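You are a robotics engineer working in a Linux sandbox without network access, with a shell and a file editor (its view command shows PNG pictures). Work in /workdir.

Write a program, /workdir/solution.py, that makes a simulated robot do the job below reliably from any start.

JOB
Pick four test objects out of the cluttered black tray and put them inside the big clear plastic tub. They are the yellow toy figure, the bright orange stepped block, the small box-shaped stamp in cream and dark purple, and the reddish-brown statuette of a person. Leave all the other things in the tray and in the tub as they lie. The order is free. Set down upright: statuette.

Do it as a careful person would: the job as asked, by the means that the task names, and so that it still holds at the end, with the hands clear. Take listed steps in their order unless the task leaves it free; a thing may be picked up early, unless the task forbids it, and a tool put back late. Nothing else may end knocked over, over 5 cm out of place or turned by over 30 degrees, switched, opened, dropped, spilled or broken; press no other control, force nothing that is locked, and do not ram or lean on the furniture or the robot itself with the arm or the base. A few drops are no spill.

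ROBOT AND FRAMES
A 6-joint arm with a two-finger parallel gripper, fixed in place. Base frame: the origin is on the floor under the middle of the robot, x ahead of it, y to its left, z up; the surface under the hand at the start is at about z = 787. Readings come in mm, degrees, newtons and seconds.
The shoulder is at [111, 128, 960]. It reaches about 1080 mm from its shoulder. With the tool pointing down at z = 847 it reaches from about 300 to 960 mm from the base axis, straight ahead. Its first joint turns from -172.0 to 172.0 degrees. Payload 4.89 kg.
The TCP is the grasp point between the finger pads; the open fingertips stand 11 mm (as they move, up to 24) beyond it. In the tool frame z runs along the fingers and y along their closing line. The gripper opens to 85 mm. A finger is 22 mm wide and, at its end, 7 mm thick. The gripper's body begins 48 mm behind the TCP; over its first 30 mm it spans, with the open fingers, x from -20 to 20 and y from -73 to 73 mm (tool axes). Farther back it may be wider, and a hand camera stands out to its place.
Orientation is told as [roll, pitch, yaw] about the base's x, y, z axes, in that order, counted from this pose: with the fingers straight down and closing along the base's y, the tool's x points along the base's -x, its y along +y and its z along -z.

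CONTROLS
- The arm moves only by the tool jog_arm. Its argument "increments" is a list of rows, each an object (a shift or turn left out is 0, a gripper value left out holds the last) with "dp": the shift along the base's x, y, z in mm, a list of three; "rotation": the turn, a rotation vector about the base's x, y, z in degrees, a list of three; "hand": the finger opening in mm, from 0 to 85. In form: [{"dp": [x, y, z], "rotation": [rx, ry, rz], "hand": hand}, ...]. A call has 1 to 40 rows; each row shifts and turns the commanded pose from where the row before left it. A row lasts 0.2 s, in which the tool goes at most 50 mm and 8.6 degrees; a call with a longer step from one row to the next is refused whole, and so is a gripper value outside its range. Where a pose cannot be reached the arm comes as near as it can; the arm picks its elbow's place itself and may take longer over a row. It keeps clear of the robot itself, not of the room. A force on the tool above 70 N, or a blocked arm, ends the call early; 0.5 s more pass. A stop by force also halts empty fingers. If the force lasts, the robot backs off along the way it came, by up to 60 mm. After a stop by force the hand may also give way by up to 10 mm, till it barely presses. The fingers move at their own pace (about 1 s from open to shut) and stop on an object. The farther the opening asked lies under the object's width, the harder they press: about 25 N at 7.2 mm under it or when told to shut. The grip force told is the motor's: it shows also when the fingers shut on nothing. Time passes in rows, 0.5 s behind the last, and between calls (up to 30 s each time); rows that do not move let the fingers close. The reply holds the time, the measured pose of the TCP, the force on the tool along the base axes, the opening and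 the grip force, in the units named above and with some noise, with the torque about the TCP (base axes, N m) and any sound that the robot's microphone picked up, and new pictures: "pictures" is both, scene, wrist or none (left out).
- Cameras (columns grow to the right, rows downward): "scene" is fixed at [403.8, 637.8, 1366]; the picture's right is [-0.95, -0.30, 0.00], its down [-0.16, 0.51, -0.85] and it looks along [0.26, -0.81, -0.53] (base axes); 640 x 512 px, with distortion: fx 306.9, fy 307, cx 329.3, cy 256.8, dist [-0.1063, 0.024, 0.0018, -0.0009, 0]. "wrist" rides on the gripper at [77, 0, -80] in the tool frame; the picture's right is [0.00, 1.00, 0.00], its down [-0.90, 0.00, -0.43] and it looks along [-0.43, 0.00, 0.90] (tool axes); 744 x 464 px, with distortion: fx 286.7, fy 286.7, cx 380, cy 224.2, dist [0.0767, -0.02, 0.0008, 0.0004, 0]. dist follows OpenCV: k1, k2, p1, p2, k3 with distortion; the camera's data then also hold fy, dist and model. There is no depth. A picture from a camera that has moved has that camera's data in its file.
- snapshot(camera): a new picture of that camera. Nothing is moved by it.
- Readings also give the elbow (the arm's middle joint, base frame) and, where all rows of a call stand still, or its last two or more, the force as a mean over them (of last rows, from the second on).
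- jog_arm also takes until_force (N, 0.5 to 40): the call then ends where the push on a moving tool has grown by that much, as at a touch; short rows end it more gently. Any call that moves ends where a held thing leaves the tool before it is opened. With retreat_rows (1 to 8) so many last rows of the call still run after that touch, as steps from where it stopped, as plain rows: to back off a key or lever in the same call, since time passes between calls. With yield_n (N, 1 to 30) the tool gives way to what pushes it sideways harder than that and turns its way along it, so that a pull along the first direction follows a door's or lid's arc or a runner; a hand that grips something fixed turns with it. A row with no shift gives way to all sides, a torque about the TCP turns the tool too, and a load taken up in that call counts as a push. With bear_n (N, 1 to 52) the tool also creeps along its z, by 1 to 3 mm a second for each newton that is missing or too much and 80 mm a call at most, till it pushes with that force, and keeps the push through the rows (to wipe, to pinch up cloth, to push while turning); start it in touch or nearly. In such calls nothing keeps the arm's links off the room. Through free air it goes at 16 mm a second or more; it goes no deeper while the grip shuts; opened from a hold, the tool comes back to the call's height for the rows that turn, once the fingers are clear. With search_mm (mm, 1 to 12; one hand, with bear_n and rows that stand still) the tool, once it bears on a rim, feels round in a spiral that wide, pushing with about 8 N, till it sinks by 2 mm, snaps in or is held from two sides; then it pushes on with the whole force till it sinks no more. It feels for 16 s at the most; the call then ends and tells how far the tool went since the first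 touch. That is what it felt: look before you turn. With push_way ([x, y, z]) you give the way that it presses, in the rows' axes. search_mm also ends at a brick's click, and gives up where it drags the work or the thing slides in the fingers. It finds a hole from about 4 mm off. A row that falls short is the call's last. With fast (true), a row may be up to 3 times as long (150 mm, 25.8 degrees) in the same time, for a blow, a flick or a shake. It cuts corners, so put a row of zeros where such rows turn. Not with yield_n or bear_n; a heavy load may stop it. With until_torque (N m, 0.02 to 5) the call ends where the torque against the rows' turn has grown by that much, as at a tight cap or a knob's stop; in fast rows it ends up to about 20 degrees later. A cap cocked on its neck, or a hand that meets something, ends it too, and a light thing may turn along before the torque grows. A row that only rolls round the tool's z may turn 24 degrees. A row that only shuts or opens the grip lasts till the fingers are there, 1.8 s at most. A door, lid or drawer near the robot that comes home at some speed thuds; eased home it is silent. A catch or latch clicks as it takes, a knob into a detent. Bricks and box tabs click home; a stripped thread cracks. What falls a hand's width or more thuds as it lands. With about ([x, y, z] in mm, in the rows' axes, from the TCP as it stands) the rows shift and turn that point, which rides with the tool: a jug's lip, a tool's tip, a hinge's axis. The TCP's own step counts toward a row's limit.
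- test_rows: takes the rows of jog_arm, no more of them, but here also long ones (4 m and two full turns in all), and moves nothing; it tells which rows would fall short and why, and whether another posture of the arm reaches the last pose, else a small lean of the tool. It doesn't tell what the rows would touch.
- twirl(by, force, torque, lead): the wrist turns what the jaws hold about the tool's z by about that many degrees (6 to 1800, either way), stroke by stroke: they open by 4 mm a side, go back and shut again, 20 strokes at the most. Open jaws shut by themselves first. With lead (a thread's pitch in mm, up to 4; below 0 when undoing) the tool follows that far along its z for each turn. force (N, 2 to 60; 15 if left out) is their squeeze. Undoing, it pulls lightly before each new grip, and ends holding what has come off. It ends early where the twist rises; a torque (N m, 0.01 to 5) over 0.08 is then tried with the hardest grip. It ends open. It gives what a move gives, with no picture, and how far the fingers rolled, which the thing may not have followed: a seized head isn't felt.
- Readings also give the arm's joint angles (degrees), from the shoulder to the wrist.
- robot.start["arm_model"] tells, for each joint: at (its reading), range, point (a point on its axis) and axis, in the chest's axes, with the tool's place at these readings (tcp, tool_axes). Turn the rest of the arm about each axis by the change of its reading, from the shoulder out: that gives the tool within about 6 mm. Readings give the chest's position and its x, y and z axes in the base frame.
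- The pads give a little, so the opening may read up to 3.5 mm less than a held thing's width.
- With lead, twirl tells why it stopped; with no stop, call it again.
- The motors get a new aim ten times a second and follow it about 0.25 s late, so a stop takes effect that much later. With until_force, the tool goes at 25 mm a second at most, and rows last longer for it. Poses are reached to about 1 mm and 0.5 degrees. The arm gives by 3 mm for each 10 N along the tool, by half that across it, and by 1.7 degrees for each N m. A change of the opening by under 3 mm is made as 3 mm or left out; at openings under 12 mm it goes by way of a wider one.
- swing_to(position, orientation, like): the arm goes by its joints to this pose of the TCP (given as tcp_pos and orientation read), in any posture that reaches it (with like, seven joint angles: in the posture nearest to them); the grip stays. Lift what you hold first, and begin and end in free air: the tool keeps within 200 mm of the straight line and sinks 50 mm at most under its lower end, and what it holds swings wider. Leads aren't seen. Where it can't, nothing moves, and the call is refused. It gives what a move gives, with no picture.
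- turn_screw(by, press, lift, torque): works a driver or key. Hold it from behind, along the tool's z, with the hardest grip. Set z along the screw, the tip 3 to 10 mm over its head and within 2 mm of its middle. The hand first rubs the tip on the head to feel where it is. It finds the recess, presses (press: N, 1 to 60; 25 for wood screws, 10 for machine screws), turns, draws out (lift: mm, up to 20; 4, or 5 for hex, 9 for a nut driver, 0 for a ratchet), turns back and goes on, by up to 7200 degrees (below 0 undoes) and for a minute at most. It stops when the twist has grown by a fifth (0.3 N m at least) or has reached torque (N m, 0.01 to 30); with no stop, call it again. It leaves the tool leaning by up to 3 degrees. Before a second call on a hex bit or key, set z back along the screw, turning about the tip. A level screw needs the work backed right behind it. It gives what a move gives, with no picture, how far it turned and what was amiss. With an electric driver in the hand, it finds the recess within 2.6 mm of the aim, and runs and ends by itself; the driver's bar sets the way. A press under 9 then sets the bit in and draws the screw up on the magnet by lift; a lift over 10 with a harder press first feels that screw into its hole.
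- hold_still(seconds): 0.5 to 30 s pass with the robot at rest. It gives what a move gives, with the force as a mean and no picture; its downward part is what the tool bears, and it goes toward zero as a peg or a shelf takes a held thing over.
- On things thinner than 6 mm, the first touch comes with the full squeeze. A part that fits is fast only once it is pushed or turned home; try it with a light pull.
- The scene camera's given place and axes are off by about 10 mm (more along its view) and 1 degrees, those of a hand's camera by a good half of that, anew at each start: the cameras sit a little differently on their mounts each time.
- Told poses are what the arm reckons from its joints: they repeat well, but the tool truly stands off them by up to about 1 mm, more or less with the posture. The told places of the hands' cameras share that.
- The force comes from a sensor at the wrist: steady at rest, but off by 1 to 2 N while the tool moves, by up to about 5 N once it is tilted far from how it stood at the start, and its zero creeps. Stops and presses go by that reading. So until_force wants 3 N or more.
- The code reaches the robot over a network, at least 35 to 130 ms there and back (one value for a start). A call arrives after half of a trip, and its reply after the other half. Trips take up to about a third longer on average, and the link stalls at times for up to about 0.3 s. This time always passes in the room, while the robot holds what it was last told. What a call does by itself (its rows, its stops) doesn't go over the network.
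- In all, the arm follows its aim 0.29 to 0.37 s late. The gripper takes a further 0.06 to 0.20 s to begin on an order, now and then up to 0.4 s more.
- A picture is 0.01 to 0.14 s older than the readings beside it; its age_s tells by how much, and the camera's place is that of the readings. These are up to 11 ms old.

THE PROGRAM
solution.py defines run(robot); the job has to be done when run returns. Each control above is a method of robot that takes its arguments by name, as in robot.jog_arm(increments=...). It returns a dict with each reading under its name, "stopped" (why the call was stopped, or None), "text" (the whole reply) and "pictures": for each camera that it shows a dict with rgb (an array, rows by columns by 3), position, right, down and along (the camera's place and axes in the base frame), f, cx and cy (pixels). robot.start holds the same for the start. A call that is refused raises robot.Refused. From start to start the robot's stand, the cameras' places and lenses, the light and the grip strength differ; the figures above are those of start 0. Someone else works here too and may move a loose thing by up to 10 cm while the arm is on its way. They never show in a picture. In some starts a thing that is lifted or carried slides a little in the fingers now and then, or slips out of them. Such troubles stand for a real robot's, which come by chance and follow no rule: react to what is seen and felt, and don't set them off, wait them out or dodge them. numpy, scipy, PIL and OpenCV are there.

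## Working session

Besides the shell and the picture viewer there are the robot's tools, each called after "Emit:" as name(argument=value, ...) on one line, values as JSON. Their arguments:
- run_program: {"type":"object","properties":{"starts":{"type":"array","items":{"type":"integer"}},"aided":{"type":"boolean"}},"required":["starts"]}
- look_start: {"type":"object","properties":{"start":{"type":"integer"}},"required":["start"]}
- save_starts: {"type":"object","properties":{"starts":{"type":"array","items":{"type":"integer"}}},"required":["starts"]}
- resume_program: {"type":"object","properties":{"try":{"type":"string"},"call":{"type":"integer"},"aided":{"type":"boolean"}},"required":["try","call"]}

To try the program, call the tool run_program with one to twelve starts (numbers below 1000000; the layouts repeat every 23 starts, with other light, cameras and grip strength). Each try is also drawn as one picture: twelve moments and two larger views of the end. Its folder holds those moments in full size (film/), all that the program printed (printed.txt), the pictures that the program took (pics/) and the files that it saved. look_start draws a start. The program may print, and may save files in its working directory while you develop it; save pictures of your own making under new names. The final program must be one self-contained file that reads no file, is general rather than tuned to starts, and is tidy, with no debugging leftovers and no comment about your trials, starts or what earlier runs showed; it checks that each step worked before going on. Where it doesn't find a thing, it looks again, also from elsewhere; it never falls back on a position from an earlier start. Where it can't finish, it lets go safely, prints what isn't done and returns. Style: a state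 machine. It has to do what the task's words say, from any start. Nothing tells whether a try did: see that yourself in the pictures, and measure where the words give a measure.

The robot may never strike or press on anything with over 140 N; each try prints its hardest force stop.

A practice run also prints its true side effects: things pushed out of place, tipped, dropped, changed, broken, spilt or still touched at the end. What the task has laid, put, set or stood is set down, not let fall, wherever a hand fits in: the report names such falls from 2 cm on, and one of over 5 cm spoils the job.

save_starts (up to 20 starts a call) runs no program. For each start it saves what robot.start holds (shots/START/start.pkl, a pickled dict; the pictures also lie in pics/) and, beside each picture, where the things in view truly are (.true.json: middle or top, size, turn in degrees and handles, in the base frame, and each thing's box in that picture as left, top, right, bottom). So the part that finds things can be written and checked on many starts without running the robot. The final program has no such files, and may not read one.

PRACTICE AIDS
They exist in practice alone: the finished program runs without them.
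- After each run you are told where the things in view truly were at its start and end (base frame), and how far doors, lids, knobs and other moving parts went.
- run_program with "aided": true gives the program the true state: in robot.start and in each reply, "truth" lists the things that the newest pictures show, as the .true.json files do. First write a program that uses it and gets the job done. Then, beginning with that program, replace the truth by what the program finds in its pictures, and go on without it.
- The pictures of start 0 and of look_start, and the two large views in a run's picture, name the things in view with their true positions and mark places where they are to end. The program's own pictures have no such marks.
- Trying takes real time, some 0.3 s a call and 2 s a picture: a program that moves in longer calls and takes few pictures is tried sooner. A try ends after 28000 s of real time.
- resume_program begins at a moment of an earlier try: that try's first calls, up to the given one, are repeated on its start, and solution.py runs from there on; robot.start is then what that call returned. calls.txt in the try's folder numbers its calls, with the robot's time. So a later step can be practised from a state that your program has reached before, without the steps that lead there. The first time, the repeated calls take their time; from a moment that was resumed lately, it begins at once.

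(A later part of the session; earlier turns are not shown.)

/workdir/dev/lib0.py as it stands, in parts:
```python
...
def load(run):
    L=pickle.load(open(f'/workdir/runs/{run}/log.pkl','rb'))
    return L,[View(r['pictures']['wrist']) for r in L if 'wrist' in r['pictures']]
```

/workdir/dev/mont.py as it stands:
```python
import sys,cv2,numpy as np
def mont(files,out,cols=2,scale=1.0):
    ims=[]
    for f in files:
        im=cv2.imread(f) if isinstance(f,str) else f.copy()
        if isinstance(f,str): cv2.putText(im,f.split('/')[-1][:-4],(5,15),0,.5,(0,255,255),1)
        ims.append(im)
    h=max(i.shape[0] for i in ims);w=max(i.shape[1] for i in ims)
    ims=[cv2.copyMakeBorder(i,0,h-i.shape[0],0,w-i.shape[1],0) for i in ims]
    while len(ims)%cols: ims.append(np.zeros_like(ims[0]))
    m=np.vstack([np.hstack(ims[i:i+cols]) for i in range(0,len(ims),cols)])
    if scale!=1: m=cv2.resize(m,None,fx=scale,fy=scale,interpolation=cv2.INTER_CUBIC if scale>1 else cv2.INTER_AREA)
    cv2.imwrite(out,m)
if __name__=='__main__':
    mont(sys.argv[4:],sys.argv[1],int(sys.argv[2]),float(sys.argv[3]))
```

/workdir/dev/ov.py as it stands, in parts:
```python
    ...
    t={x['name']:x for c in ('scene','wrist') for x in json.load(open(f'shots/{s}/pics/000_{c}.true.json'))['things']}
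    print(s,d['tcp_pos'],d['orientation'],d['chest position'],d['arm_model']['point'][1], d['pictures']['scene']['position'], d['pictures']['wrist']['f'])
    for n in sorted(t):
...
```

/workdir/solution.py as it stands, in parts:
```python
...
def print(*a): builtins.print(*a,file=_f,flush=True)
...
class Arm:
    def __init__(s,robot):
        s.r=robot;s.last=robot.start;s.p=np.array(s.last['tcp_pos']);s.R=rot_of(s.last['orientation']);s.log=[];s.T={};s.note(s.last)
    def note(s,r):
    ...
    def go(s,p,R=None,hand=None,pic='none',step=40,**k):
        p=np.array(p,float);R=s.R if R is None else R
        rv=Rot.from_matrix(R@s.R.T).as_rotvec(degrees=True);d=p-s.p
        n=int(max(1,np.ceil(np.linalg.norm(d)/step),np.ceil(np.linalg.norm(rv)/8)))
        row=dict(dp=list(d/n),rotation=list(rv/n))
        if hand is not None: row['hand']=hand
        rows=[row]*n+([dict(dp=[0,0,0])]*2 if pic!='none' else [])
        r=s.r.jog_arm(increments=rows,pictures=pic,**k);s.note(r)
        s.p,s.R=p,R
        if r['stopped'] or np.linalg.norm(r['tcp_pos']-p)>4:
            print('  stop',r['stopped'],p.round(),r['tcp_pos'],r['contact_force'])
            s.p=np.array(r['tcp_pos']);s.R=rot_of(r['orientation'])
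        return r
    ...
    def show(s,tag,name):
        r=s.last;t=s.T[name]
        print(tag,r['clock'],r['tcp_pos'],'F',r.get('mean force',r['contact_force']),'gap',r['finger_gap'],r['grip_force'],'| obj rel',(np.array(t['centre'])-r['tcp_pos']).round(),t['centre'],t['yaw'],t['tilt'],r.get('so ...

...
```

```bash
mkdir -p /workdir/src; cd /workdir/src; cat > a_base.py <<'EOF'
import itertools

import cv2
import numpy as np
from scipy import ndimage, optimize, spatial
from scipy.spatial.transform import Rotation

cv2.setNumThreads(1)

UP = np.array([0.0, 0.0, 1.0])
DOWN = np.diag([-1.0, 1.0, -1.0])       # the tool's axes when it points straight down
TABLE = 787.0
OPEN = 85.0


# ---------------------------------------------------------------- geometry

def turn(vectors):
    """Rotation matrices for rotation vectors in degrees."""
    vectors = np.asarray(vectors, float)
    matrices = Rotation.from_rotvec(vectors.reshape(-1, 3), degrees=True).as_matrix()
    return matrices.reshape(vectors.shape[:-1] + (3, 3))


def turn_vector(matrices):
    vectors = Rotation.from_matrix(matrices.reshape(-1, 3, 3)).as_rotvec(degrees=True)
    return vectors.reshape(matrices.shape[:-1])


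def yawed(degrees):
    return turn(np.multiply.outer(degrees, UP))


def norm(vectors):
    return np.linalg.norm(vectors, axis=-1)


def unit(vectors):
    return vectors / np.maximum(norm(vectors), 1e-9)[..., None]


def angle(a, b):
    return np.degrees(np.arccos(np.clip(np.sum(unit(a) * unit(b), -1), -1, 1)))


def shortest_turn(a, b):
    """The rotation vector that takes direction a to direction b."""
    return unit(np.cross(a, b) + [1e-9, 0, 0]) * angle(a, b)[..., None]


def lattice(*axes):
    return np.stack(np.meshgrid(*axes, indexing='ij'), -1)


def pose(rotation, position):
    """4 x 4 poses from rotations and positions; the two broadcast."""
    position = np.asarray(position, float)
    out = np.zeros(np.broadcast_shapes(rotation.shape[:-2], position.shape[:-1]) + (4, 4))
    out[..., :3, :3], out[..., :3, 3], out[..., 3, 3] = rotation, position, 1
    return out


def spot(poses):
    return poses[..., :3, 3]


def axes(poses):
    return poses[..., :3, :3]


def shifted(poses, shift):
    return pose(axes(poses), spot(poses) + shift)


def inverse(poses):
    return np.linalg.inv(poses)


def placed(poses, points):
    """The points (n, 3) as each of the poses carries them."""
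    return points @ axes(poses).swapaxes(-1, -2) + spot(poses)[..., None, :]


# ---------------------------------------------------------------- the robot

def fingertip(gap):
    """How far the fingertips stand beyond the TCP: they swing on 57 mm links."""
    return 24.3 - 57 + np.sqrt(57 ** 2 - (gap / 2 - 5.3) ** 2)


def finger_parts(gap):
    """Pads, followers and links as prisms along the tool's x: (half width, outline in y, z)."""
    y, z = gap / 2, fingertip(gap)
    finger = [(11, [(y, z), (y + 8, z), (y + 9, z - 38), (y, z - 38)]),
              (14, [(y, z - 37), (y + 26, z - 37), (y + 32, z - 50), (y, z - 50)]),
              (20, [(y + 1, z - 46), (y + 32, z - 48), (min(y + 60, 73), -82), (6, -82)])]
    return [(half, np.array(outline) * (side, 1)) for half, outline in finger for side in (1, -1)]


class Arm:
    """Kinematics and motion of the arm."""

    def __init__(self, robot):
        self.robot = robot
        model = robot.start['arm_model']
        chest = np.array(robot.start['chest position'])
        point, axis = np.array(model['point']), np.array(model['axis'])
        self.base = point[0] + chest
        self.side = (point[5] - point[0]) @ axis[1]
        self.links = [norm(np.cross(point[b] - point[a], axis[1])) for a, b in ((1, 3), (3, 4))]
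        self.wrist = abs((point[6] - point[5]) @ axis[5])
        self.length = (model['tcp'] - point[5]) @ axis[6]
        self.note(robot.start)
        self.aim = self.at

    def note(self, reply):
        self.reply = reply
        self.gap = reply['finger_gap']
        lean = Rotation.from_euler('xyz', reply['orientation'], degrees=True).as_matrix()
        self.at = pose(lean @ DOWN, reply['tcp_pos'])

    def posture(self, poses):
        """Base joint, last joint, stretch, bend of the wrist, and the wrist's two centres."""
        along = poses[..., :3, 2]
        centre = spot(poses) - self.length * along
        out = centre - self.base
        radius = np.maximum(norm(out[..., :2]), self.side)
        first = np.arctan2(out[..., 1], out[..., 0]) - np.arcsin(self.side / radius)
        across = np.stack([-np.sin(first), np.cos(first), 0 * first], -1)
        fifth = unit(np.cross(across, along))
        last = np.arctan2(np.sum(fifth * poses[..., :3, 1], -1), np.sum(fifth * poses[..., :3, 0], -1))
        inner = centre + self.wrist * fifth - self.side * across
        stretch = norm(inner - self.base)
        return np.degrees(first), -np.degrees(last), stretch, angle(across, along), centre, inner

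    def reaches(self, poses, spare=0):
        _, last, stretch, bend, centre, inner = self.posture(poses)
        return ((np.abs(last) < 168 - spare / 4) & (np.abs(bend - 90) < 58)
                & (stretch < sum(self.links) - 17 - spare) & (stretch > 290 + spare)
                & (norm((spot(poses) - self.base)[..., :2]) > 330)
                & (np.minimum(centre[..., 2], inner[..., 2]) > TABLE + 120))

    def coordinates(self, at):
        """Position, lean and yaw of a pose, the yaw unwrapped as the last joint must take it."""
        lean = shortest_turn(-UP, at[:3, 2])
        level = turn(-lean) @ axes(at) @ DOWN
        first, last = self.posture(at)[:2]
        yaw = np.degrees(np.arctan2(level[1, 0], level[0, 0]))
        yaw += 360 * np.round((first - last - yaw) / 360)
        return np.r_[spot(at), lean[:2], yaw]

    def between(self, start, end, step):
        """Poses from behind start up to end, at most step mm and 7.5 degrees apart."""
        a, b = self.coordinates(start), self.coordinates(end)
        swing = norm(b[3:5] - a[3:5]) + abs(b[5] - a[5])
        count = int(np.ceil(max(norm(b[:3] - a[:3]) / step, swing / min(7.5, step / 4), 1)))
        c = np.linspace(a, b, count + 1)[1:]
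        return pose(turn(c[:, 3:] * (1, 1, 0)) @ yawed(c[:, 5]) @ DOWN, c[:, :3])

    def follow(self, waypoints, step=45, hand=None, picture=False, **limits):
        """Goes through the waypoints; tells whether the tool got to the last one unhindered."""
        path = [self.aim]
        for waypoint in waypoints:
            path.extend(self.between(path[-1], waypoint, step))
        rows = [{'dp': (spot(b) - spot(a)).tolist(), 'rotation': turn_vector(axes(b) @ axes(a).T).tolist()}
                for a, b in zip(path, path[1:])]
        if hand is not None:
            rows[0]['hand'] = float(hand)
        rows += [{'dp': [0, 0, 0]}] * 2 * picture
        for done in range(0, len(rows), 40):
            final = done + 40 >= len(rows)
            self.note(self.robot.jog_arm(increments=rows[done:done + 40],
                                         pictures='wrist' if picture and final else 'none', **limits))
            self.aim = path[min(done + 40, len(path) - 1)]
            error = inverse(self.aim) @ self.at
            if self.reply['stopped'] or norm(spot(error)) > 6 or norm(turn_vector(axes(error))) > 4:
                self.aim = self.at
                return False
        return True

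    def grip(self, gap):
        self.note(self.robot.jog_arm(increments=[{'hand': float(gap)}] + [{'dp': [0, 0, 0]}] * 2))

    def picture(self):
        if 'wrist' not in self.reply.get('pictures', {}):
            self.note(self.robot.snapshot(camera='wrist'))
        return self.reply['pictures']['wrist']

    def viewpoint(self, mount, eye, target, lowest):
        """The handiest tool pose that has the camera at or near eye and the target well in view."""
        eye = np.array(eye, float)
        out = unit((eye - self.base) * (1, 1, 0))
        leans = turn(np.multiply.outer(np.arange(-20, 36, 5), np.cross(out, UP)))
        rotations = (leans[:, None] @ yawed(np.arange(0, 360, 10)) @ DOWN).reshape(-1, 3, 3)
        pull = -20 * out if norm((eye - self.base)[:2]) > 550 else 20 * out
        for _ in range(30):
            tools = pose(rotations, eye - rotations @ spot(mount))
            spot(tools)[:, 2] = np.maximum(spot(tools)[:, 2], lowest)
            seen = placed(inverse(tools @ mount), np.array([target], float))[:, 0]
            off = np.degrees(np.arctan2(seen[:, :2], seen[:, 2:]))
            good = self.reaches(tools, 8) & (np.abs(off[:, 0]) < 28) & (np.abs(off[:, 1] + 7) < 13)
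            if good.any():
                cost = (np.abs(self.posture(tools)[1] - self.posture(self.at)[1]) / 5
                        + angle(tools[:, :3, 2], -UP) + norm(off + (0, 5)))
                return tools[np.argmin(np.where(good, cost, np.inf))]
            eye += pull
        return None
EOF
cat > ../dev/survey.py <<'EOF'

import pickle
def run(robot):
    a=Arm(robot);p=robot.start['pictures']['wrist'];log=[];T={}
    mount=inverse(a.at)@pose(np.array([p['right'],p['down'],p['along']]).T,p['position'])
    def rec(tag,ok=True):
        p=dict(a.picture());p['rgb']=cv2.imencode('.png',p['rgb'])[1]
        for t in a.reply.get('truth',[]):
            if 'centre' in t:T[t['name']]=t
        log.append(dict(tag=tag,ok=ok,at=a.at,gap=a.gap,pic=p,T=dict(T),q=a.reply['joint angles']))
    rec('start')
    def look(tag,eye,target,lowest=965):
        t=a.viewpoint(mount,eye,target,lowest)
        if t is None: print('none',tag);return
        ok=a.follow([t],picture=True)
        if not ok: print('short',tag,spot(t).round(),a.reply['tcp_pos'],a.reply['stopped'])
        rec(tag,ok)
    for x,y,z,pitch,yaw in ((600,-300,1130,0,0),(600,0,1150,20,0),(650,300,1100,-15,0),(740,330,1080,0,-70),(760,0,1080,15,0),(720,-380,1080,0,60)):
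        ok=a.follow([pose(yawed(yaw)@turn([0,pitch,0])@DOWN,[x,y,z])],picture=True);rec('over',ok)
    c=np.array(T['storage tub']['centre'])*[1,1,0]
    for e,t in (((-260,-130,1090),(-130,-40,790)),((-260,130,1090),(-130,0,790)),((-20,200,1110),(-60,0,790)),((60,0,1110),(0,-30,790)),((-20,-210,1090),(-50,-40,790)),((-140,-90,1090),(-140,-60,790))):
        look('tub',c+e,c+t)
    for name in ('printed step block','self-inking stamp','toy figure','printed statuette'):
        c=np.array(T[name]['centre'])
        for e in ((0,-140,220),(-140,0,220),(0,140,220),(60,0,225)):
            look(name,c+e,c)
    pickle.dump((log,{k:v for k,v in robot.start.items() if k!='pictures'}),open('log.pkl','wb'))
EOF
cat a_base.py ../dev/survey.py > ../solution.py
cd ../dev; python - <<'EOF'
import sys,pickle;sys.path.insert(0,'../src')
from a_base import *
class R:pass
for n in (0,2,5):
    r=R();r.start=pickle.load(open(f'../shots/{n}/start.pkl','rb'));a=Arm(r)
    print(a.base,a.side,a.links,a.wrist,a.length,a.posture(a.at)[:4],r.start['joint angles'],a.coordinates(a.at))
EOF
```

```text
[ 60.    0.  959.9] 133.93140000000002 [np.float64(424.9561052672633), np.float64(391.99980252473665)] 100.05195000000002 242.02307 (np.float64(-21.582280211699917), np.float64(-21.38230983814296), np.float64(604.6189468074995), np.float64(89.90688314465561)) [-21.6, -0.9, 0.0, 84.7, 83.7, 89.9, -21.3] [ 5.58400000e+02 -5.27000000e+01  1.18570000e+03  9.99993908e-02
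 -3.49064942e-04 -2.00000000e-01]
[ 5.99e+01 -2.00e-01  9.60e+02] 133.99889000000002 [np.float64(425.00404875714366), np.float64(391.89363408553857)] 100.0056 242.04891999999998 (np.float64(-46.45915069826673), np.float64(-46.35905929324), np.float64(609.7816990987517), np.float64(89.99664567796184)) [-46.5, -4.8, 0.0, 83.5, 78.7, 90.0, -46.4] [ 4.66200000e+02 -2.33200000e+02  1.21880000e+03 -1.00174403e-01
 -9.98252419e-02 -1.00087266e-01]
[6.0e+01 1.0e-01 9.6e+02] 134.01867000000001 [np.float64(425.0113127925963), np.float64(391.9606243362048)] 100.03473 242.03789 (np.float64(-42.53709852116076), np.float64(-42.53714199326756), np.float64(590.2671239568887), np.float64(90.07368395724961)) [-42.5, -0.4, 0.0, 87.6, 87.1, 90.1, -42.6] [ 5.1030e+02 -2.3160e+02  1.1628e+03 -1.0000e-01  0.0000e+00  0.0000e+00]
```

Emit:
run_program(starts=[0,1,3,4,6,7,9,13,15,17,19,21], aided=true)

```text
start 0: the program ran to its end; ended at 112 s after 30 calls; force stops 0; side effects: none; picture: runs/007_start0/film.png
truly, at the start (base frame, mm): toy figure middle [768.0, 136.0, 824.0], turned -93.0 degrees; printed step block middle [747.0, 55.0, 840.0], turned -94.0 degrees; self-inking stamp middle [741.0, 4.0, 821.0], turned 89.0 degrees; printed statuette middle [933.0, 294.0, 846.0], turned -90.0 degrees; stamp grip middle [756.0, 4.0, 820.0], slid to -0.0 (shut 0.0, open 11.0)
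truly, at the end (base frame, mm): toy figure middle [768.0, 136.0, 824.0], turned -93.0 degrees; printed step block middle [747.0, 55.0, 840.0], turned -94.0 degrees; self-inking stamp middle [741.0, 4.0, 821.0], turned 89.0 degrees; printed statuette middle [933.0, 294.0, 846.0], turned -90.0 degrees; dish brush middle [881.0, 202.0, 841.0], turned -71.0 degrees; wedge block middle [985.0, 250.0, 824.0], turned -110.0 degrees; empty blister middle [1025.0, 333.0, 840.0], turned -90.0 degrees; felt pad box middle [933.0, 174.0, 817.0], turned -71.0 degrees; bearing housing middle [1052.0, 223.0, 840.0], turned 25.0 degrees; magnet pack middle [853.0, 204.0, 809.0], turned -70.0 degrees; pipe elbow middle [1088.0, 293.0, 833.0], turned -142.0 degrees; picking tray middle [900.0, 141.0, 831.0], turned -90.0 degrees; screwdriver pack middle [1027.0, 63.0, 828.0], turned -99.0 degrees; round tape measure middle [818.0, 91.0, 815.0], turned -90.0 degrees; wall hook pack middle [870.0, 49.0, 821.0], turned -119.0 degrees; pipe connector middle [867.0, -20.0, 828.0], turned -90.0 degrees
truly, parts that move: stamp grip slides from 0 (shut) to 11 (open) mm: -0 at the start, -0 to -0 on the way, -0 at the end

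start 1: the program ran to its end; ended at 108 s after 28 calls; force stops 0; side effects: none; picture: runs/007_start1/film.png
truly, at the start (base frame, mm): toy figure middle [718.0, 85.0, 824.0], turned -93.0 degrees; printed step block middle [697.0, 5.0, 840.0], turned -94.0 degrees; self-inking stamp middle [691.0, -46.0, 821.0], turned 89.0 degrees; printed statuette middle [883.0, 244.0, 846.0], turned -90.0 degrees; stamp grip middle [706.0, -47.0, 820.0], slid to -0.0 (shut 0.0, open 11.0); round tape measure middle [768.0, 41.0, 815.0], turned -90.0 degrees; dish brush middle [831.0, 152.0, 841.0], turned -71.0 degrees; magnet pack middle [803.0, 154.0, 809.0], turned -70.0 degrees
truly, at the end (base frame, mm): toy figure middle [718.0, 85.0, 824.0], turned -93.0 degrees; printed step block middle [697.0, 5.0, 840.0], turned -94.0 degrees; self-inking stamp middle [691.0, -46.0, 821.0], turned 89.0 degrees; printed statuette middle [883.0, 244.0, 846.0], turned -90.0 degrees; dish brush middle [831.0, 152.0, 841.0], turned -71.0 degrees; wedge block middle [935.0, 199.0, 824.0], turned -110.0 degrees; empty blister middle [975.0, 283.0, 840.0], turned -90.0 degrees; felt pad box middle [883.0, 124.0, 817.0], turned -71.0 degrees; magnet pack middle [803.0, 154.0, 809.0], turned -70.0 degrees; bearing housing middle [1002.0, 173.0, 840.0], turned 25.0 degrees; picking tray middle [850.0, 91.0, 831.0], turned -90.0 degrees; pipe elbow middle [1038.0, 243.0, 833.0], turned -142.0 degrees; round tape measure middle [768.0, 41.0, 815.0], turned -90.0 degrees; screwdriver pack middle [977.0, 13.0, 828.0], turned -99.0 degrees; wall hook pack middle [820.0, -1.0, 821.0], turned -119.0 degrees; pipe connector middle [817.0, -70.0, 828.0], turned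 -90.0 degrees
truly, parts that move: stamp grip slides from 0 (shut) to 11 (open) mm: -0 at the start, -0 to -0 on the way, -0 at the end

start 3: the program ran to its end; ended at 108 s after 30 calls; force stops 0; side effects: none; picture: runs/007_start3/film.png
truly, at the start (base frame, mm): toy figure middle [768.0, 136.0, 824.0], turned -93.0 degrees; printed step block middle [747.0, 55.0, 840.0], turned -94.0 degrees; self-inking stamp middle [741.0, 4.0, 821.0], turned 89.0 degrees; printed statuette middle [933.0, 294.0, 846.0], turned -90.0 degrees
truly, at the end (base frame, mm): toy figure middle [768.0, 136.0, 824.0], turned -93.0 degrees; clear tub top [940.0, -320.0, 790.0], turned -90.0 degrees; printed step block middle [747.0, 55.0, 840.0], turned -94.0 degrees; self-inking stamp middle [741.0, 4.0, 821.0], turned 89.0 degrees; printed statuette middle [933.0, 294.0, 846.0], turned -90.0 degrees; dish brush middle [881.0, 202.0, 841.0], turned -71.0 degrees; wedge block middle [985.0, 250.0, 824.0], turned -110.0 degrees; empty blister middle [1025.0, 333.0, 840.0], turned -90.0 degrees; felt pad box middle [933.0, 174.0, 817.0], turned -71.0 degrees; bearing housing middle [1052.0, 223.0, 840.0], turned 25.0 degrees; magnet pack middle [853.0, 204.0, 809.0], turned -70.0 degrees; pipe elbow middle [1088.0, 293.0, 833.0], turned -142.0 degrees; picking tray middle [900.0, 141.0, 831.0], turned -90.0 degrees; screwdriver pack middle [1027.0, 63.0, 828.0], turned -99.0 degrees; round tape measure middle [818.0, 91.0, 815.0], turned -90.0 degrees; wall hook pack middle [870.0, 49.0, 821.0], turned -119.0 degrees
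truly, parts that move: stamp grip slides from 0 (shut) to 11 (open) mm: -0 at the start, -0 to -0 on the way, -0 at the end
short printed statuette [875. 311. 992.] [880.4, 313.3, 993.3] None

start 4: the program ran to its end; ended at 106 s after 28 calls; force stops 0; side effects: none; picture: runs/007_start4/film.png
truly, at the start (base frame, mm): toy figure middle [718.0, 86.0, 824.0], turned -93.0 degrees; printed step block middle [697.0, 5.0, 840.0], turned -94.0 degrees; self-inking stamp middle [691.0, -46.0, 821.0], turned 89.0 degrees; printed statuette middle [883.0, 244.0, 846.0], turned -90.0 degrees
truly, at the end (base frame, mm): toy figure middle [718.0, 86.0, 824.0], turned -93.0 degrees; printed step block middle [697.0, 5.0, 840.0], turned -94.0 degrees; self-inking stamp middle [691.0, -46.0, 821.0], turned 89.0 degrees; printed statuette middle [883.0, 244.0, 846.0], turned -90.0 degrees; dish brush middle [831.0, 152.0, 841.0], turned -71.0 degrees; wedge block middle [935.0, 200.0, 824.0], turned -110.0 degrees; empty blister middle [975.0, 283.0, 840.0], turned -90.0 degrees; felt pad box middle [883.0, 124.0, 817.0], turned -71.0 degrees; magnet pack middle [803.0, 154.0, 809.0], turned -70.0 degrees; bearing housing middle [1002.0, 173.0, 840.0], turned 25.0 degrees; picking tray middle [850.0, 91.0, 831.0], turned -90.0 degrees; pipe elbow middle [1038.0, 243.0, 833.0], turned -142.0 degrees; round tape measure middle [768.0, 41.0, 815.0], turned -90.0 degrees; screwdriver pack middle [977.0, 13.0, 828.0], turned -99.0 degrees; wall hook pack middle [820.0, -1.0, 821.0], turned -119.0 degrees; pipe connector middle [817.0, -70.0, 828.0], turned -90.0 degrees
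truly, parts that move: stamp grip slides from 0 (shut) to 11 (open) mm: -0 at the start, -0 to -0 on the way, -0 at the end

start 6: the program crashed; ended at 112 s after 28 calls; force stops 0; side effects: none; picture: runs/007_start6/film.png
truly, at the start (base frame, mm): toy figure middle [768.0, 135.0, 824.0], turned -93.0 degrees; printed step block middle [747.0, 55.0, 840.0], turned -94.0 degrees; self-inking stamp middle [741.0, 4.0, 821.0], turned 89.0 degrees; printed statuette middle [933.0, 294.0, 846.0], turned -90.0 degrees; stamp grip middle [756.0, 3.0, 820.0], slid to -0.0 (shut 0.0, open 11.0)
truly, at the end (base frame, mm): toy figure middle [768.0, 135.0, 824.0], turned -93.0 degrees; printed step block middle [747.0, 55.0, 840.0], turned -94.0 degrees; self-inking stamp middle [741.0, 4.0, 821.0], turned 89.0 degrees; printed statuette middle [933.0, 294.0, 846.0], turned -90.0 degrees; dish brush middle [881.0, 202.0, 841.0], turned -71.0 degrees; felt pad box middle [933.0, 174.0, 817.0], turned -71.0 degrees; magnet pack middle [853.0, 204.0, 809.0], turned -70.0 degrees; picking tray middle [900.0, 141.0, 831.0], turned -90.0 degrees; wedge block middle [985.0, 249.0, 824.0], turned -110.0 degrees; bearing housing middle [1052.0, 223.0, 840.0], turned 25.0 degrees; empty blister middle [1025.0, 333.0, 840.0], turned -90.0 degrees; round tape measure middle [818.0, 91.0, 815.0], turned -90.0 degrees; wall hook pack middle [870.0, 49.0, 821.0], turned -119.0 degrees; screwdriver pack middle [1027.0, 63.0, 828.0], turned -99.0 degrees; pipe elbow middle [1088.0, 293.0, 833.0], turned -142.0 degrees; pipe connector middle [867.0, -20.0, 828.0], turned -90.0 degrees
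truly, parts that move: stamp grip slides from 0 (shut) to 11 (open) mm: -0 at the start, -0 to -0 on the way, -0 at the end
short printed statuette [903. 222. 982.] [908.4, 220.7, 984.6] None
Traceback (most recent call last):
  File "solution.py", line 233, in run
    look(name,c+e,c)
    ~~~~^^^^^^^^^^^^
  File "solution.py", line 224, in look
    rec(tag,ok)
    ~~~^^^^^^^^
  File "solution.py", line 214, in rec
    p=dict(a.picture());p['rgb']=cv2.imencode('.png',p['rgb'])[1]
           ~~~~~~~~~^^
  File "solution.py", line 186, in picture
    self.note(self.robot.snapshot(camera='wrist'))
    ~~~~~~~~~^^^^^^^^^^^^^^^^^^^^^^^^^^^^^^^^^^^^^
  File "solution.py", line 118, in note
    self.gap = reply['finger_gap']
               ~~~~~^^^^^^^^^^^^^^
KeyError: 'finger_gap'

start 7: the program ran to its end; ended at 106 s after 28 calls; force stops 0; side effects: none; picture: runs/007_start7/film.png
truly, at the start (base frame, mm): toy figure middle [718.0, 86.0, 824.0], turned -93.0 degrees; printed step block middle [697.0, 5.0, 840.0], turned -94.0 degrees; self-inking stamp middle [691.0, -46.0, 821.0], turned 89.0 degrees; printed statuette middle [883.0, 244.0, 846.0], turned -90.0 degrees
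truly, at the end (base frame, mm): toy figure middle [718.0, 86.0, 824.0], turned -93.0 degrees; printed step block middle [697.0, 5.0, 840.0], turned -94.0 degrees; self-inking stamp middle [691.0, -46.0, 821.0], turned 89.0 degrees; printed statuette middle [883.0, 244.0, 846.0], turned -90.0 degrees; dish brush middle [831.0, 152.0, 841.0], turned -71.0 degrees; wedge block middle [935.0, 200.0, 824.0], turned -110.0 degrees; empty blister middle [975.0, 283.0, 840.0], turned -90.0 degrees; felt pad box middle [883.0, 124.0, 817.0], turned -71.0 degrees; magnet pack middle [803.0, 154.0, 809.0], turned -70.0 degrees; bearing housing middle [1002.0, 173.0, 840.0], turned 25.0 degrees; picking tray middle [850.0, 91.0, 831.0], turned -90.0 degrees; pipe elbow middle [1038.0, 243.0, 833.0], turned -142.0 degrees; round tape measure middle [768.0, 41.0, 815.0], turned -90.0 degrees; screwdriver pack middle [977.0, 13.0, 828.0], turned -99.0 degrees; wall hook pack middle [820.0, -1.0, 821.0], turned -119.0 degrees; pipe connector middle [817.0, -70.0, 828.0], turned -90.0 degrees
truly, parts that move: stamp grip slides from 0 (shut) to 11 (open) mm: -0 at the start, -0 to -0 on the way, -0 at the end

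start 9: the program ran to its end; ended at 122 s after 31 calls; force stops 0; side effects: none; picture: runs/007_start9/film.png
truly, at the start (base frame, mm): toy figure middle [768.0, 135.0, 824.0], turned -93.0 degrees; printed step block middle [747.0, 55.0, 840.0], turned -94.0 degrees; self-inking stamp middle [741.0, 4.0, 821.0], turned 89.0 degrees; printed statuette middle [933.0, 294.0, 846.0], turned -90.0 degrees
truly, at the end (base frame, mm): toy figure middle [768.0, 135.0, 824.0], turned -93.0 degrees; printed step block middle [747.0, 55.0, 840.0], turned -94.0 degrees; self-inking stamp middle [741.0, 4.0, 821.0], turned 89.0 degrees; printed statuette middle [933.0, 294.0, 846.0], turned -90.0 degrees; dish brush middle [881.0, 202.0, 841.0], turned -71.0 degrees; wedge block middle [985.0, 249.0, 824.0], turned -110.0 degrees; empty blister middle [1025.0, 333.0, 840.0], turned -90.0 degrees; felt pad box middle [933.0, 174.0, 817.0], turned -71.0 degrees; bearing housing middle [1052.0, 223.0, 840.0], turned 25.0 degrees; magnet pack middle [853.0, 204.0, 809.0], turned -70.0 degrees; pipe elbow middle [1088.0, 293.0, 833.0], turned -142.0 degrees; picking tray middle [900.0, 141.0, 831.0], turned -90.0 degrees; screwdriver pack middle [1027.0, 63.0, 828.0], turned -99.0 degrees; round tape measure middle [818.0, 91.0, 815.0], turned -90.0 degrees; wall hook pack middle [870.0, 49.0, 821.0], turned -119.0 degrees; pipe connector middle [867.0, -20.0, 828.0], turned -90.0 degrees
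truly, parts that move: stamp grip slides from 0 (shut) to 11 (open) mm: -0 at the start, -0 to -0 on the way, -0 at the end

start 13: the program ran to its end; ended at 105 s after 28 calls; force stops 0; side effects: none; picture: runs/007_start13/film.png
truly, at the start (base frame, mm): toy figure middle [718.0, 136.0, 824.0], turned -93.0 degrees; printed step block middle [697.0, 55.0, 840.0], turned -94.0 degrees; self-inking stamp middle [691.0, 4.0, 821.0], turned 89.0 degrees; printed statuette middle [883.0, 294.0, 846.0], turned -90.0 degrees; stamp grip middle [706.0, 4.0, 820.0], slid to -0.0 (shut 0.0, open 11.0); round tape measure middle [768.0, 91.0, 815.0], turned -90.0 degrees; pipe connector middle [817.0, -20.0, 828.0], turned -90.0 degrees; wall hook pack middle [820.0, 49.0, 821.0], turned -119.0 degrees
truly, at the end (base frame, mm): toy figure middle [718.0, 136.0, 824.0], turned -93.0 degrees; printed step block middle [697.0, 55.0, 840.0], turned -94.0 degrees; self-inking stamp middle [691.0, 4.0, 821.0], turned 89.0 degrees; printed statuette middle [883.0, 294.0, 846.0], turned -90.0 degrees; dish brush middle [831.0, 202.0, 841.0], turned -71.0 degrees; wedge block middle [935.0, 250.0, 824.0], turned -110.0 degrees; empty blister middle [975.0, 333.0, 840.0], turned -90.0 degrees; felt pad box middle [883.0, 174.0, 817.0], turned -71.0 degrees; bearing housing middle [1002.0, 223.0, 840.0], turned 25.0 degrees; magnet pack middle [803.0, 204.0, 809.0], turned -70.0 degrees; picking tray middle [850.0, 141.0, 831.0], turned -90.0 degrees; pipe elbow middle [1038.0, 293.0, 833.0], turned -142.0 degrees; screwdriver pack middle [977.0, 63.0, 828.0], turned -99.0 degrees; round tape measure middle [768.0, 91.0, 815.0], turned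 -90.0 degrees; wall hook pack middle [820.0, 49.0, 821.0], turned -119.0 degrees; pipe connector middle [817.0, -20.0, 828.0], turned -90.0 degrees
truly, parts that move: stamp grip slides from 0 (shut) to 11 (open) mm: -0 at the start, -0 to -0 on the way, -0 at the end

start 15: the program ran to its end; ended at 105 s after 28 calls; force stops 0; side effects: none; picture: runs/007_start15/film.png
truly, at the start (base frame, mm): toy figure middle [718.0, 135.0, 824.0], turned -93.0 degrees; printed step block middle [697.0, 55.0, 840.0], turned -94.0 degrees; self-inking stamp middle [691.0, 4.0, 821.0], turned 89.0 degrees; printed statuette middle [883.0, 294.0, 846.0], turned -90.0 degrees
truly, at the end (base frame, mm): toy figure middle [718.0, 135.0, 824.0], turned -93.0 degrees; printed step block middle [697.0, 55.0, 840.0], turned -94.0 degrees; self-inking stamp middle [691.0, 4.0, 821.0], turned 89.0 degrees; printed statuette middle [883.0, 294.0, 846.0], turned -90.0 degrees; dish brush middle [831.0, 202.0, 841.0], turned -71.0 degrees; wedge block middle [935.0, 249.0, 824.0], turned -110.0 degrees; empty blister middle [975.0, 333.0, 840.0], turned -90.0 degrees; felt pad box middle [883.0, 174.0, 817.0], turned -71.0 degrees; magnet pack middle [803.0, 204.0, 809.0], turned -70.0 degrees; bearing housing middle [1002.0, 223.0, 840.0], turned 25.0 degrees; picking tray middle [850.0, 141.0, 831.0], turned -90.0 degrees; pipe elbow middle [1038.0, 293.0, 833.0], turned -142.0 degrees; screwdriver pack middle [977.0, 63.0, 828.0], turned -99.0 degrees; round tape measure middle [768.0, 91.0, 815.0], turned -90.0 degrees; wall hook pack middle [820.0, 49.0, 821.0], turned -119.0 degrees; pipe connector middle [817.0, -20.0, 828.0], turned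 -90.0 degrees
truly, parts that move: stamp grip slides from 0 (shut) to 11 (open) mm: -0 at the start, -0 to -0 on the way, -0 at the end

start 17: the program ran to its end; ended at 105 s after 28 calls; force stops 0; side effects: none; picture: runs/007_start17/film.png
truly, at the start (base frame, mm): toy figure middle [718.0, 136.0, 824.0], turned -93.0 degrees; printed step block middle [697.0, 55.0, 840.0], turned -94.0 degrees; self-inking stamp middle [691.0, 4.0, 821.0], turned 89.0 degrees; printed statuette middle [883.0, 294.0, 846.0], turned -90.0 degrees
truly, at the end (base frame, mm): toy figure middle [718.0, 136.0, 824.0], turned -93.0 degrees; printed step block middle [697.0, 55.0, 840.0], turned -94.0 degrees; self-inking stamp middle [691.0, 4.0, 821.0], turned 89.0 degrees; printed statuette middle [883.0, 294.0, 846.0], turned -90.0 degrees; dish brush middle [831.0, 202.0, 841.0], turned -71.0 degrees; wedge block middle [935.0, 250.0, 824.0], turned -110.0 degrees; felt pad box middle [883.0, 174.0, 817.0], turned -71.0 degrees; empty blister middle [975.0, 333.0, 840.0], turned -90.0 degrees; bearing housing middle [1002.0, 223.0, 840.0], turned 25.0 degrees; magnet pack middle [803.0, 204.0, 809.0], turned -70.0 degrees; picking tray middle [850.0, 141.0, 831.0], turned -90.0 degrees; pipe elbow middle [1038.0, 293.0, 833.0], turned -142.0 degrees; screwdriver pack middle [977.0, 63.0, 828.0], turned -99.0 degrees; round tape measure middle [768.0, 91.0, 815.0], turned -90.0 degrees; wall hook pack middle [820.0, 49.0, 821.0], turned -119.0 degrees; pipe connector middle [817.0, -20.0, 828.0], turned -90.0 degrees
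truly, parts that move: stamp grip slides from 0 (shut) to 11 (open) mm: -0 at the start, -0 to -0 on the way, -0 at the end

start 19: the program ran to its end; ended at 107 s after 28 calls; force stops 0; side effects: none; picture: runs/007_start19/film.png
truly, at the start (base frame, mm): toy figure middle [718.0, 135.0, 824.0], turned -93.0 degrees; printed step block middle [697.0, 55.0, 840.0], turned -94.0 degrees; self-inking stamp middle [691.0, 4.0, 821.0], turned 89.0 degrees; printed statuette middle [883.0, 294.0, 846.0], turned -90.0 degrees; stamp grip middle [706.0, 3.0, 820.0], slid to -0.0 (shut 0.0, open 11.0)
truly, at the end (base frame, mm): toy figure middle [718.0, 135.0, 824.0], turned -93.0 degrees; printed step block middle [697.0, 55.0, 840.0], turned -94.0 degrees; self-inking stamp middle [691.0, 4.0, 821.0], turned 89.0 degrees; printed statuette middle [883.0, 294.0, 846.0], turned -90.0 degrees; dish brush middle [831.0, 202.0, 841.0], turned -71.0 degrees; wedge block middle [935.0, 249.0, 824.0], turned -110.0 degrees; empty blister middle [975.0, 333.0, 840.0], turned -90.0 degrees; felt pad box middle [883.0, 174.0, 817.0], turned -71.0 degrees; bearing housing middle [1002.0, 223.0, 840.0], turned 25.0 degrees; magnet pack middle [803.0, 204.0, 809.0], turned -70.0 degrees; picking tray middle [850.0, 141.0, 831.0], turned -90.0 degrees; pipe elbow middle [1038.0, 293.0, 833.0], turned -142.0 degrees; screwdriver pack middle [977.0, 63.0, 828.0], turned -99.0 degrees; round tape measure middle [768.0, 91.0, 815.0], turned -90.0 degrees; wall hook pack middle [820.0, 49.0, 821.0], turned -119.0 degrees; pipe connector middle [817.0, -20.0, 828.0], turned -90.0 degrees
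truly, parts that move: stamp grip slides from 0 (shut) to 11 (open) mm: -0 at the start, -0 to -0 on the way, -0 at the end
short toy figure [745.  67. 965.] [748.3, 73.3, 966.5] None

start 21: the program ran to its end; ended at 105 s after 28 calls; force stops 0; side effects: none; picture: runs/007_start21/film.png
truly, at the start (base frame, mm): toy figure middle [718.0, 135.0, 824.0], turned -93.0 degrees; printed step block middle [697.0, 55.0, 840.0], turned -94.0 degrees; self-inking stamp middle [691.0, 4.0, 821.0], turned 89.0 degrees; printed statuette middle [883.0, 294.0, 846.0], turned -90.0 degrees
truly, at the end (base frame, mm): toy figure middle [718.0, 135.0, 824.0], turned -93.0 degrees; clear tub top [890.0, -320.0, 790.0], turned -90.0 degrees; printed step block middle [697.0, 55.0, 840.0], turned -94.0 degrees; self-inking stamp middle [691.0, 4.0, 821.0], turned 89.0 degrees; printed statuette middle [883.0, 294.0, 846.0], turned -90.0 degrees; dish brush middle [831.0, 202.0, 841.0], turned -71.0 degrees; wedge block middle [935.0, 249.0, 824.0], turned -110.0 degrees; empty blister middle [975.0, 333.0, 840.0], turned -90.0 degrees; felt pad box middle [883.0, 174.0, 817.0], turned -71.0 degrees; bearing housing middle [1002.0, 223.0, 840.0], turned 25.0 degrees; magnet pack middle [803.0, 204.0, 809.0], turned -70.0 degrees; picking tray middle [850.0, 141.0, 831.0], turned -90.0 degrees; pipe elbow middle [1038.0, 293.0, 833.0], turned -142.0 degrees; screwdriver pack middle [977.0, 63.0, 828.0], turned -99.0 degrees; round tape measure middle [768.0, 91.0, 815.0], turned -90.0 degrees; wall hook pack middle [820.0, 49.0, 821.0], turned -119.0 degrees
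truly, parts that move: stamp grip slides from 0 (shut) to 11 (open) mm: -0 at the start, -0 to -0 on the way, -0 at the end
```

```bash
cd /workdir/dev; cat > data.py <<'EOF'
import sys,pickle;sys.path.insert(0,'/workdir/src')
import numpy as np,cv2
np.set_printoptions(precision=2,suppress=True,linewidth=170)
from mont import mont
STARTS=[0,1,3,4,7,9,13,15,17,19,21]
def load(n,run='007'):
    L,st=pickle.load(open(f'/workdir/runs/{run}_start{n}/log.pkl','rb'))
    for e in L: e['pic']['rgb']=cv2.imdecode(e['pic']['rgb'],1)
    return L,st
EOF
python - <<'EOF'
from data import *
from a_base import *
for n in (3,19):
    L,st=load(n)
    for i,e in enumerate(L):
        if not e['ok']: print(n,i,L[i-1]['q'],e['q'],L[i+1]['q'] if i+1<len(L) else '')
L,st=load(15)
for i,e in enumerate(L):print(i,e['tag'],spot(e['at']),np.array(e['pic']['position']),e['at'][:3,2],e['q'][-1])
mont([e['pic']['rgb'][...,::-1] for e in L[1:13]],'t.png',3,.8)
EOF
```

```text
3 26 [5.8, 55.9, 0.0, 31.5, 92.4, 89.6, -114.4] [11.9, 57.3, 0.0, 27.4, 89.4, 89.4, 1.6] [15.4, 57.4, 0.0, 31.7, 98.7, 88.5, 145.4]
19 21 [-14.0, 19.7, 0.0, 93.1, 113.0, 90.0, 145.9] [-5.1, 29.2, 0.0, 79.0, 108.1, 90.0, -75.2] [2.7, 19.0, 0.0, 94.2, 113.1, 90.5, -17.4]
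0 start [ 300.  -380.4 1226.2] [ 223.4 -379.6 1307.8] [ 0.  0. -1.] -75.1
1 over [ 599.9 -299.3 1130.2] [ 523.3 -298.4 1211.8] [ 0.  0. -1.] -41.6
2 over [ 599.5    0.4 1151.1] [ 554.4    1.4 1254.1] [-0.34 -0.   -0.94] -11.7
3 over [ 649.5  300.7 1100.6] [ 554.5  301.6 1159.7] [ 0.26 -0.   -0.97] 16.3
4 over [ 739.9  331.  1080.3] [ 714.1  404.4 1162.1] [-0.  0. -1.] 85.7
5 over [ 760.5    0.9 1080.5] [ 706.6    2.  1178.8] [-0.26 -0.   -0.97] -9.8
6 over [ 720.2 -379.  1080.1] [ 682.  -444.5 1162.2] [-0. -0. -1.] -99.9
7 tub [ 670.5 -396.9 1009.2] [ 621.5 -454.6 1090.7] [-0.  0. -1.] -93.6
8 tub [ 687.1 -233.7 1008.9] [ 620.4 -193.9 1090.4] [-0. -0. -1.] -2.0
9 tub [ 873.5 -200.2 1029.5] [ 859.8 -123.2 1110.9] [ 0.  0. -1.] 56.7
10 tub [ 879.8 -343.  1019.1] [ 941.8 -323.5 1110.9] [ 0.16 -0.06 -0.99] 138.1
11 tub [ 784.6 -505.5  997.8] [ 844.  -522.1 1091.2] [ 0.15 -0.1  -0.98] 156.0
12 tub [ 674.9 -391.8 1003.2] [ 741.1 -413.1 1091.3] [ 0.08 -0.04 -1.  ] 156.6
13 printed step block [723.5 -10.6 981.1] [ 697.2  -81.3 1062.8] [ 0. -0. -1.] -82.5
14 printed step block [629.3  82.8 981.4] [ 557.4   57.3 1063.5] [-0. -0. -1.] -25.4
15 printed step block [722.7 125.1 981.4] [ 696.9  198.4 1063.2] [-0.  0. -1.] 69.2
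16 printed step block [685.   31.1 986.7] [ 756.9   58.3 1068.8] [ 0.01  0.01 -1.  ] 150.2
17 self-inking stamp [704.9 -58.1 966.8] [ 691.7 -132.6 1048.6] [-0. -0. -1.] -96.9
18 self-inking stamp [625.3  19.3 966.4] [ 549.9    7.2 1048.5] [-0. -0. -1.] -21.7
19 self-inking stamp [702.4  71.  966.4] [ 689.3  148.1 1048.2] [-0. -0. -1.] 74.4
20 self-inking stamp [677.3 -19.  966.6] [ 749.7    8.7 1048. ] [-0.  0. -1.] 145.3
21 toy figure [742.6  68.  966.7] [ 716.8   -3.2 1048.5] [-0. -0. -1.] -75.9
22 toy figure [647.8 161.3 966.3] [ 576.1  136.2 1048.1] [-0.  0. -1.] -17.4
23 toy figure [740.9 203.7 966.2] [ 714.8  276.5 1048.6] [-0.  0. -1.] 75.5
24 toy figure [703.5 109.6 969.2] [ 775.6  137.6 1051. ] [ 0. -0. -1.] 157.6
25 printed statuette [901.3 231.9 988.8] [ 881.6  155.8 1067.8] [ 0.09  0.02 -1.  ] -73.6
26 printed statuette [812.6 321.4 986.3] [ 740.7  295.9 1068.3] [-0. -0. -1.] -6.7
27 printed statuette [837.9 379.7 980.2] [ 881.1  436.4 1067.6] [ 0.08  0.04 -1.  ] 146.9
28 printed statuette [881.1 259.  984.5] [ 940.6  296.4 1072.6] [ 0.08  0.03 -1.  ] 158.2
```

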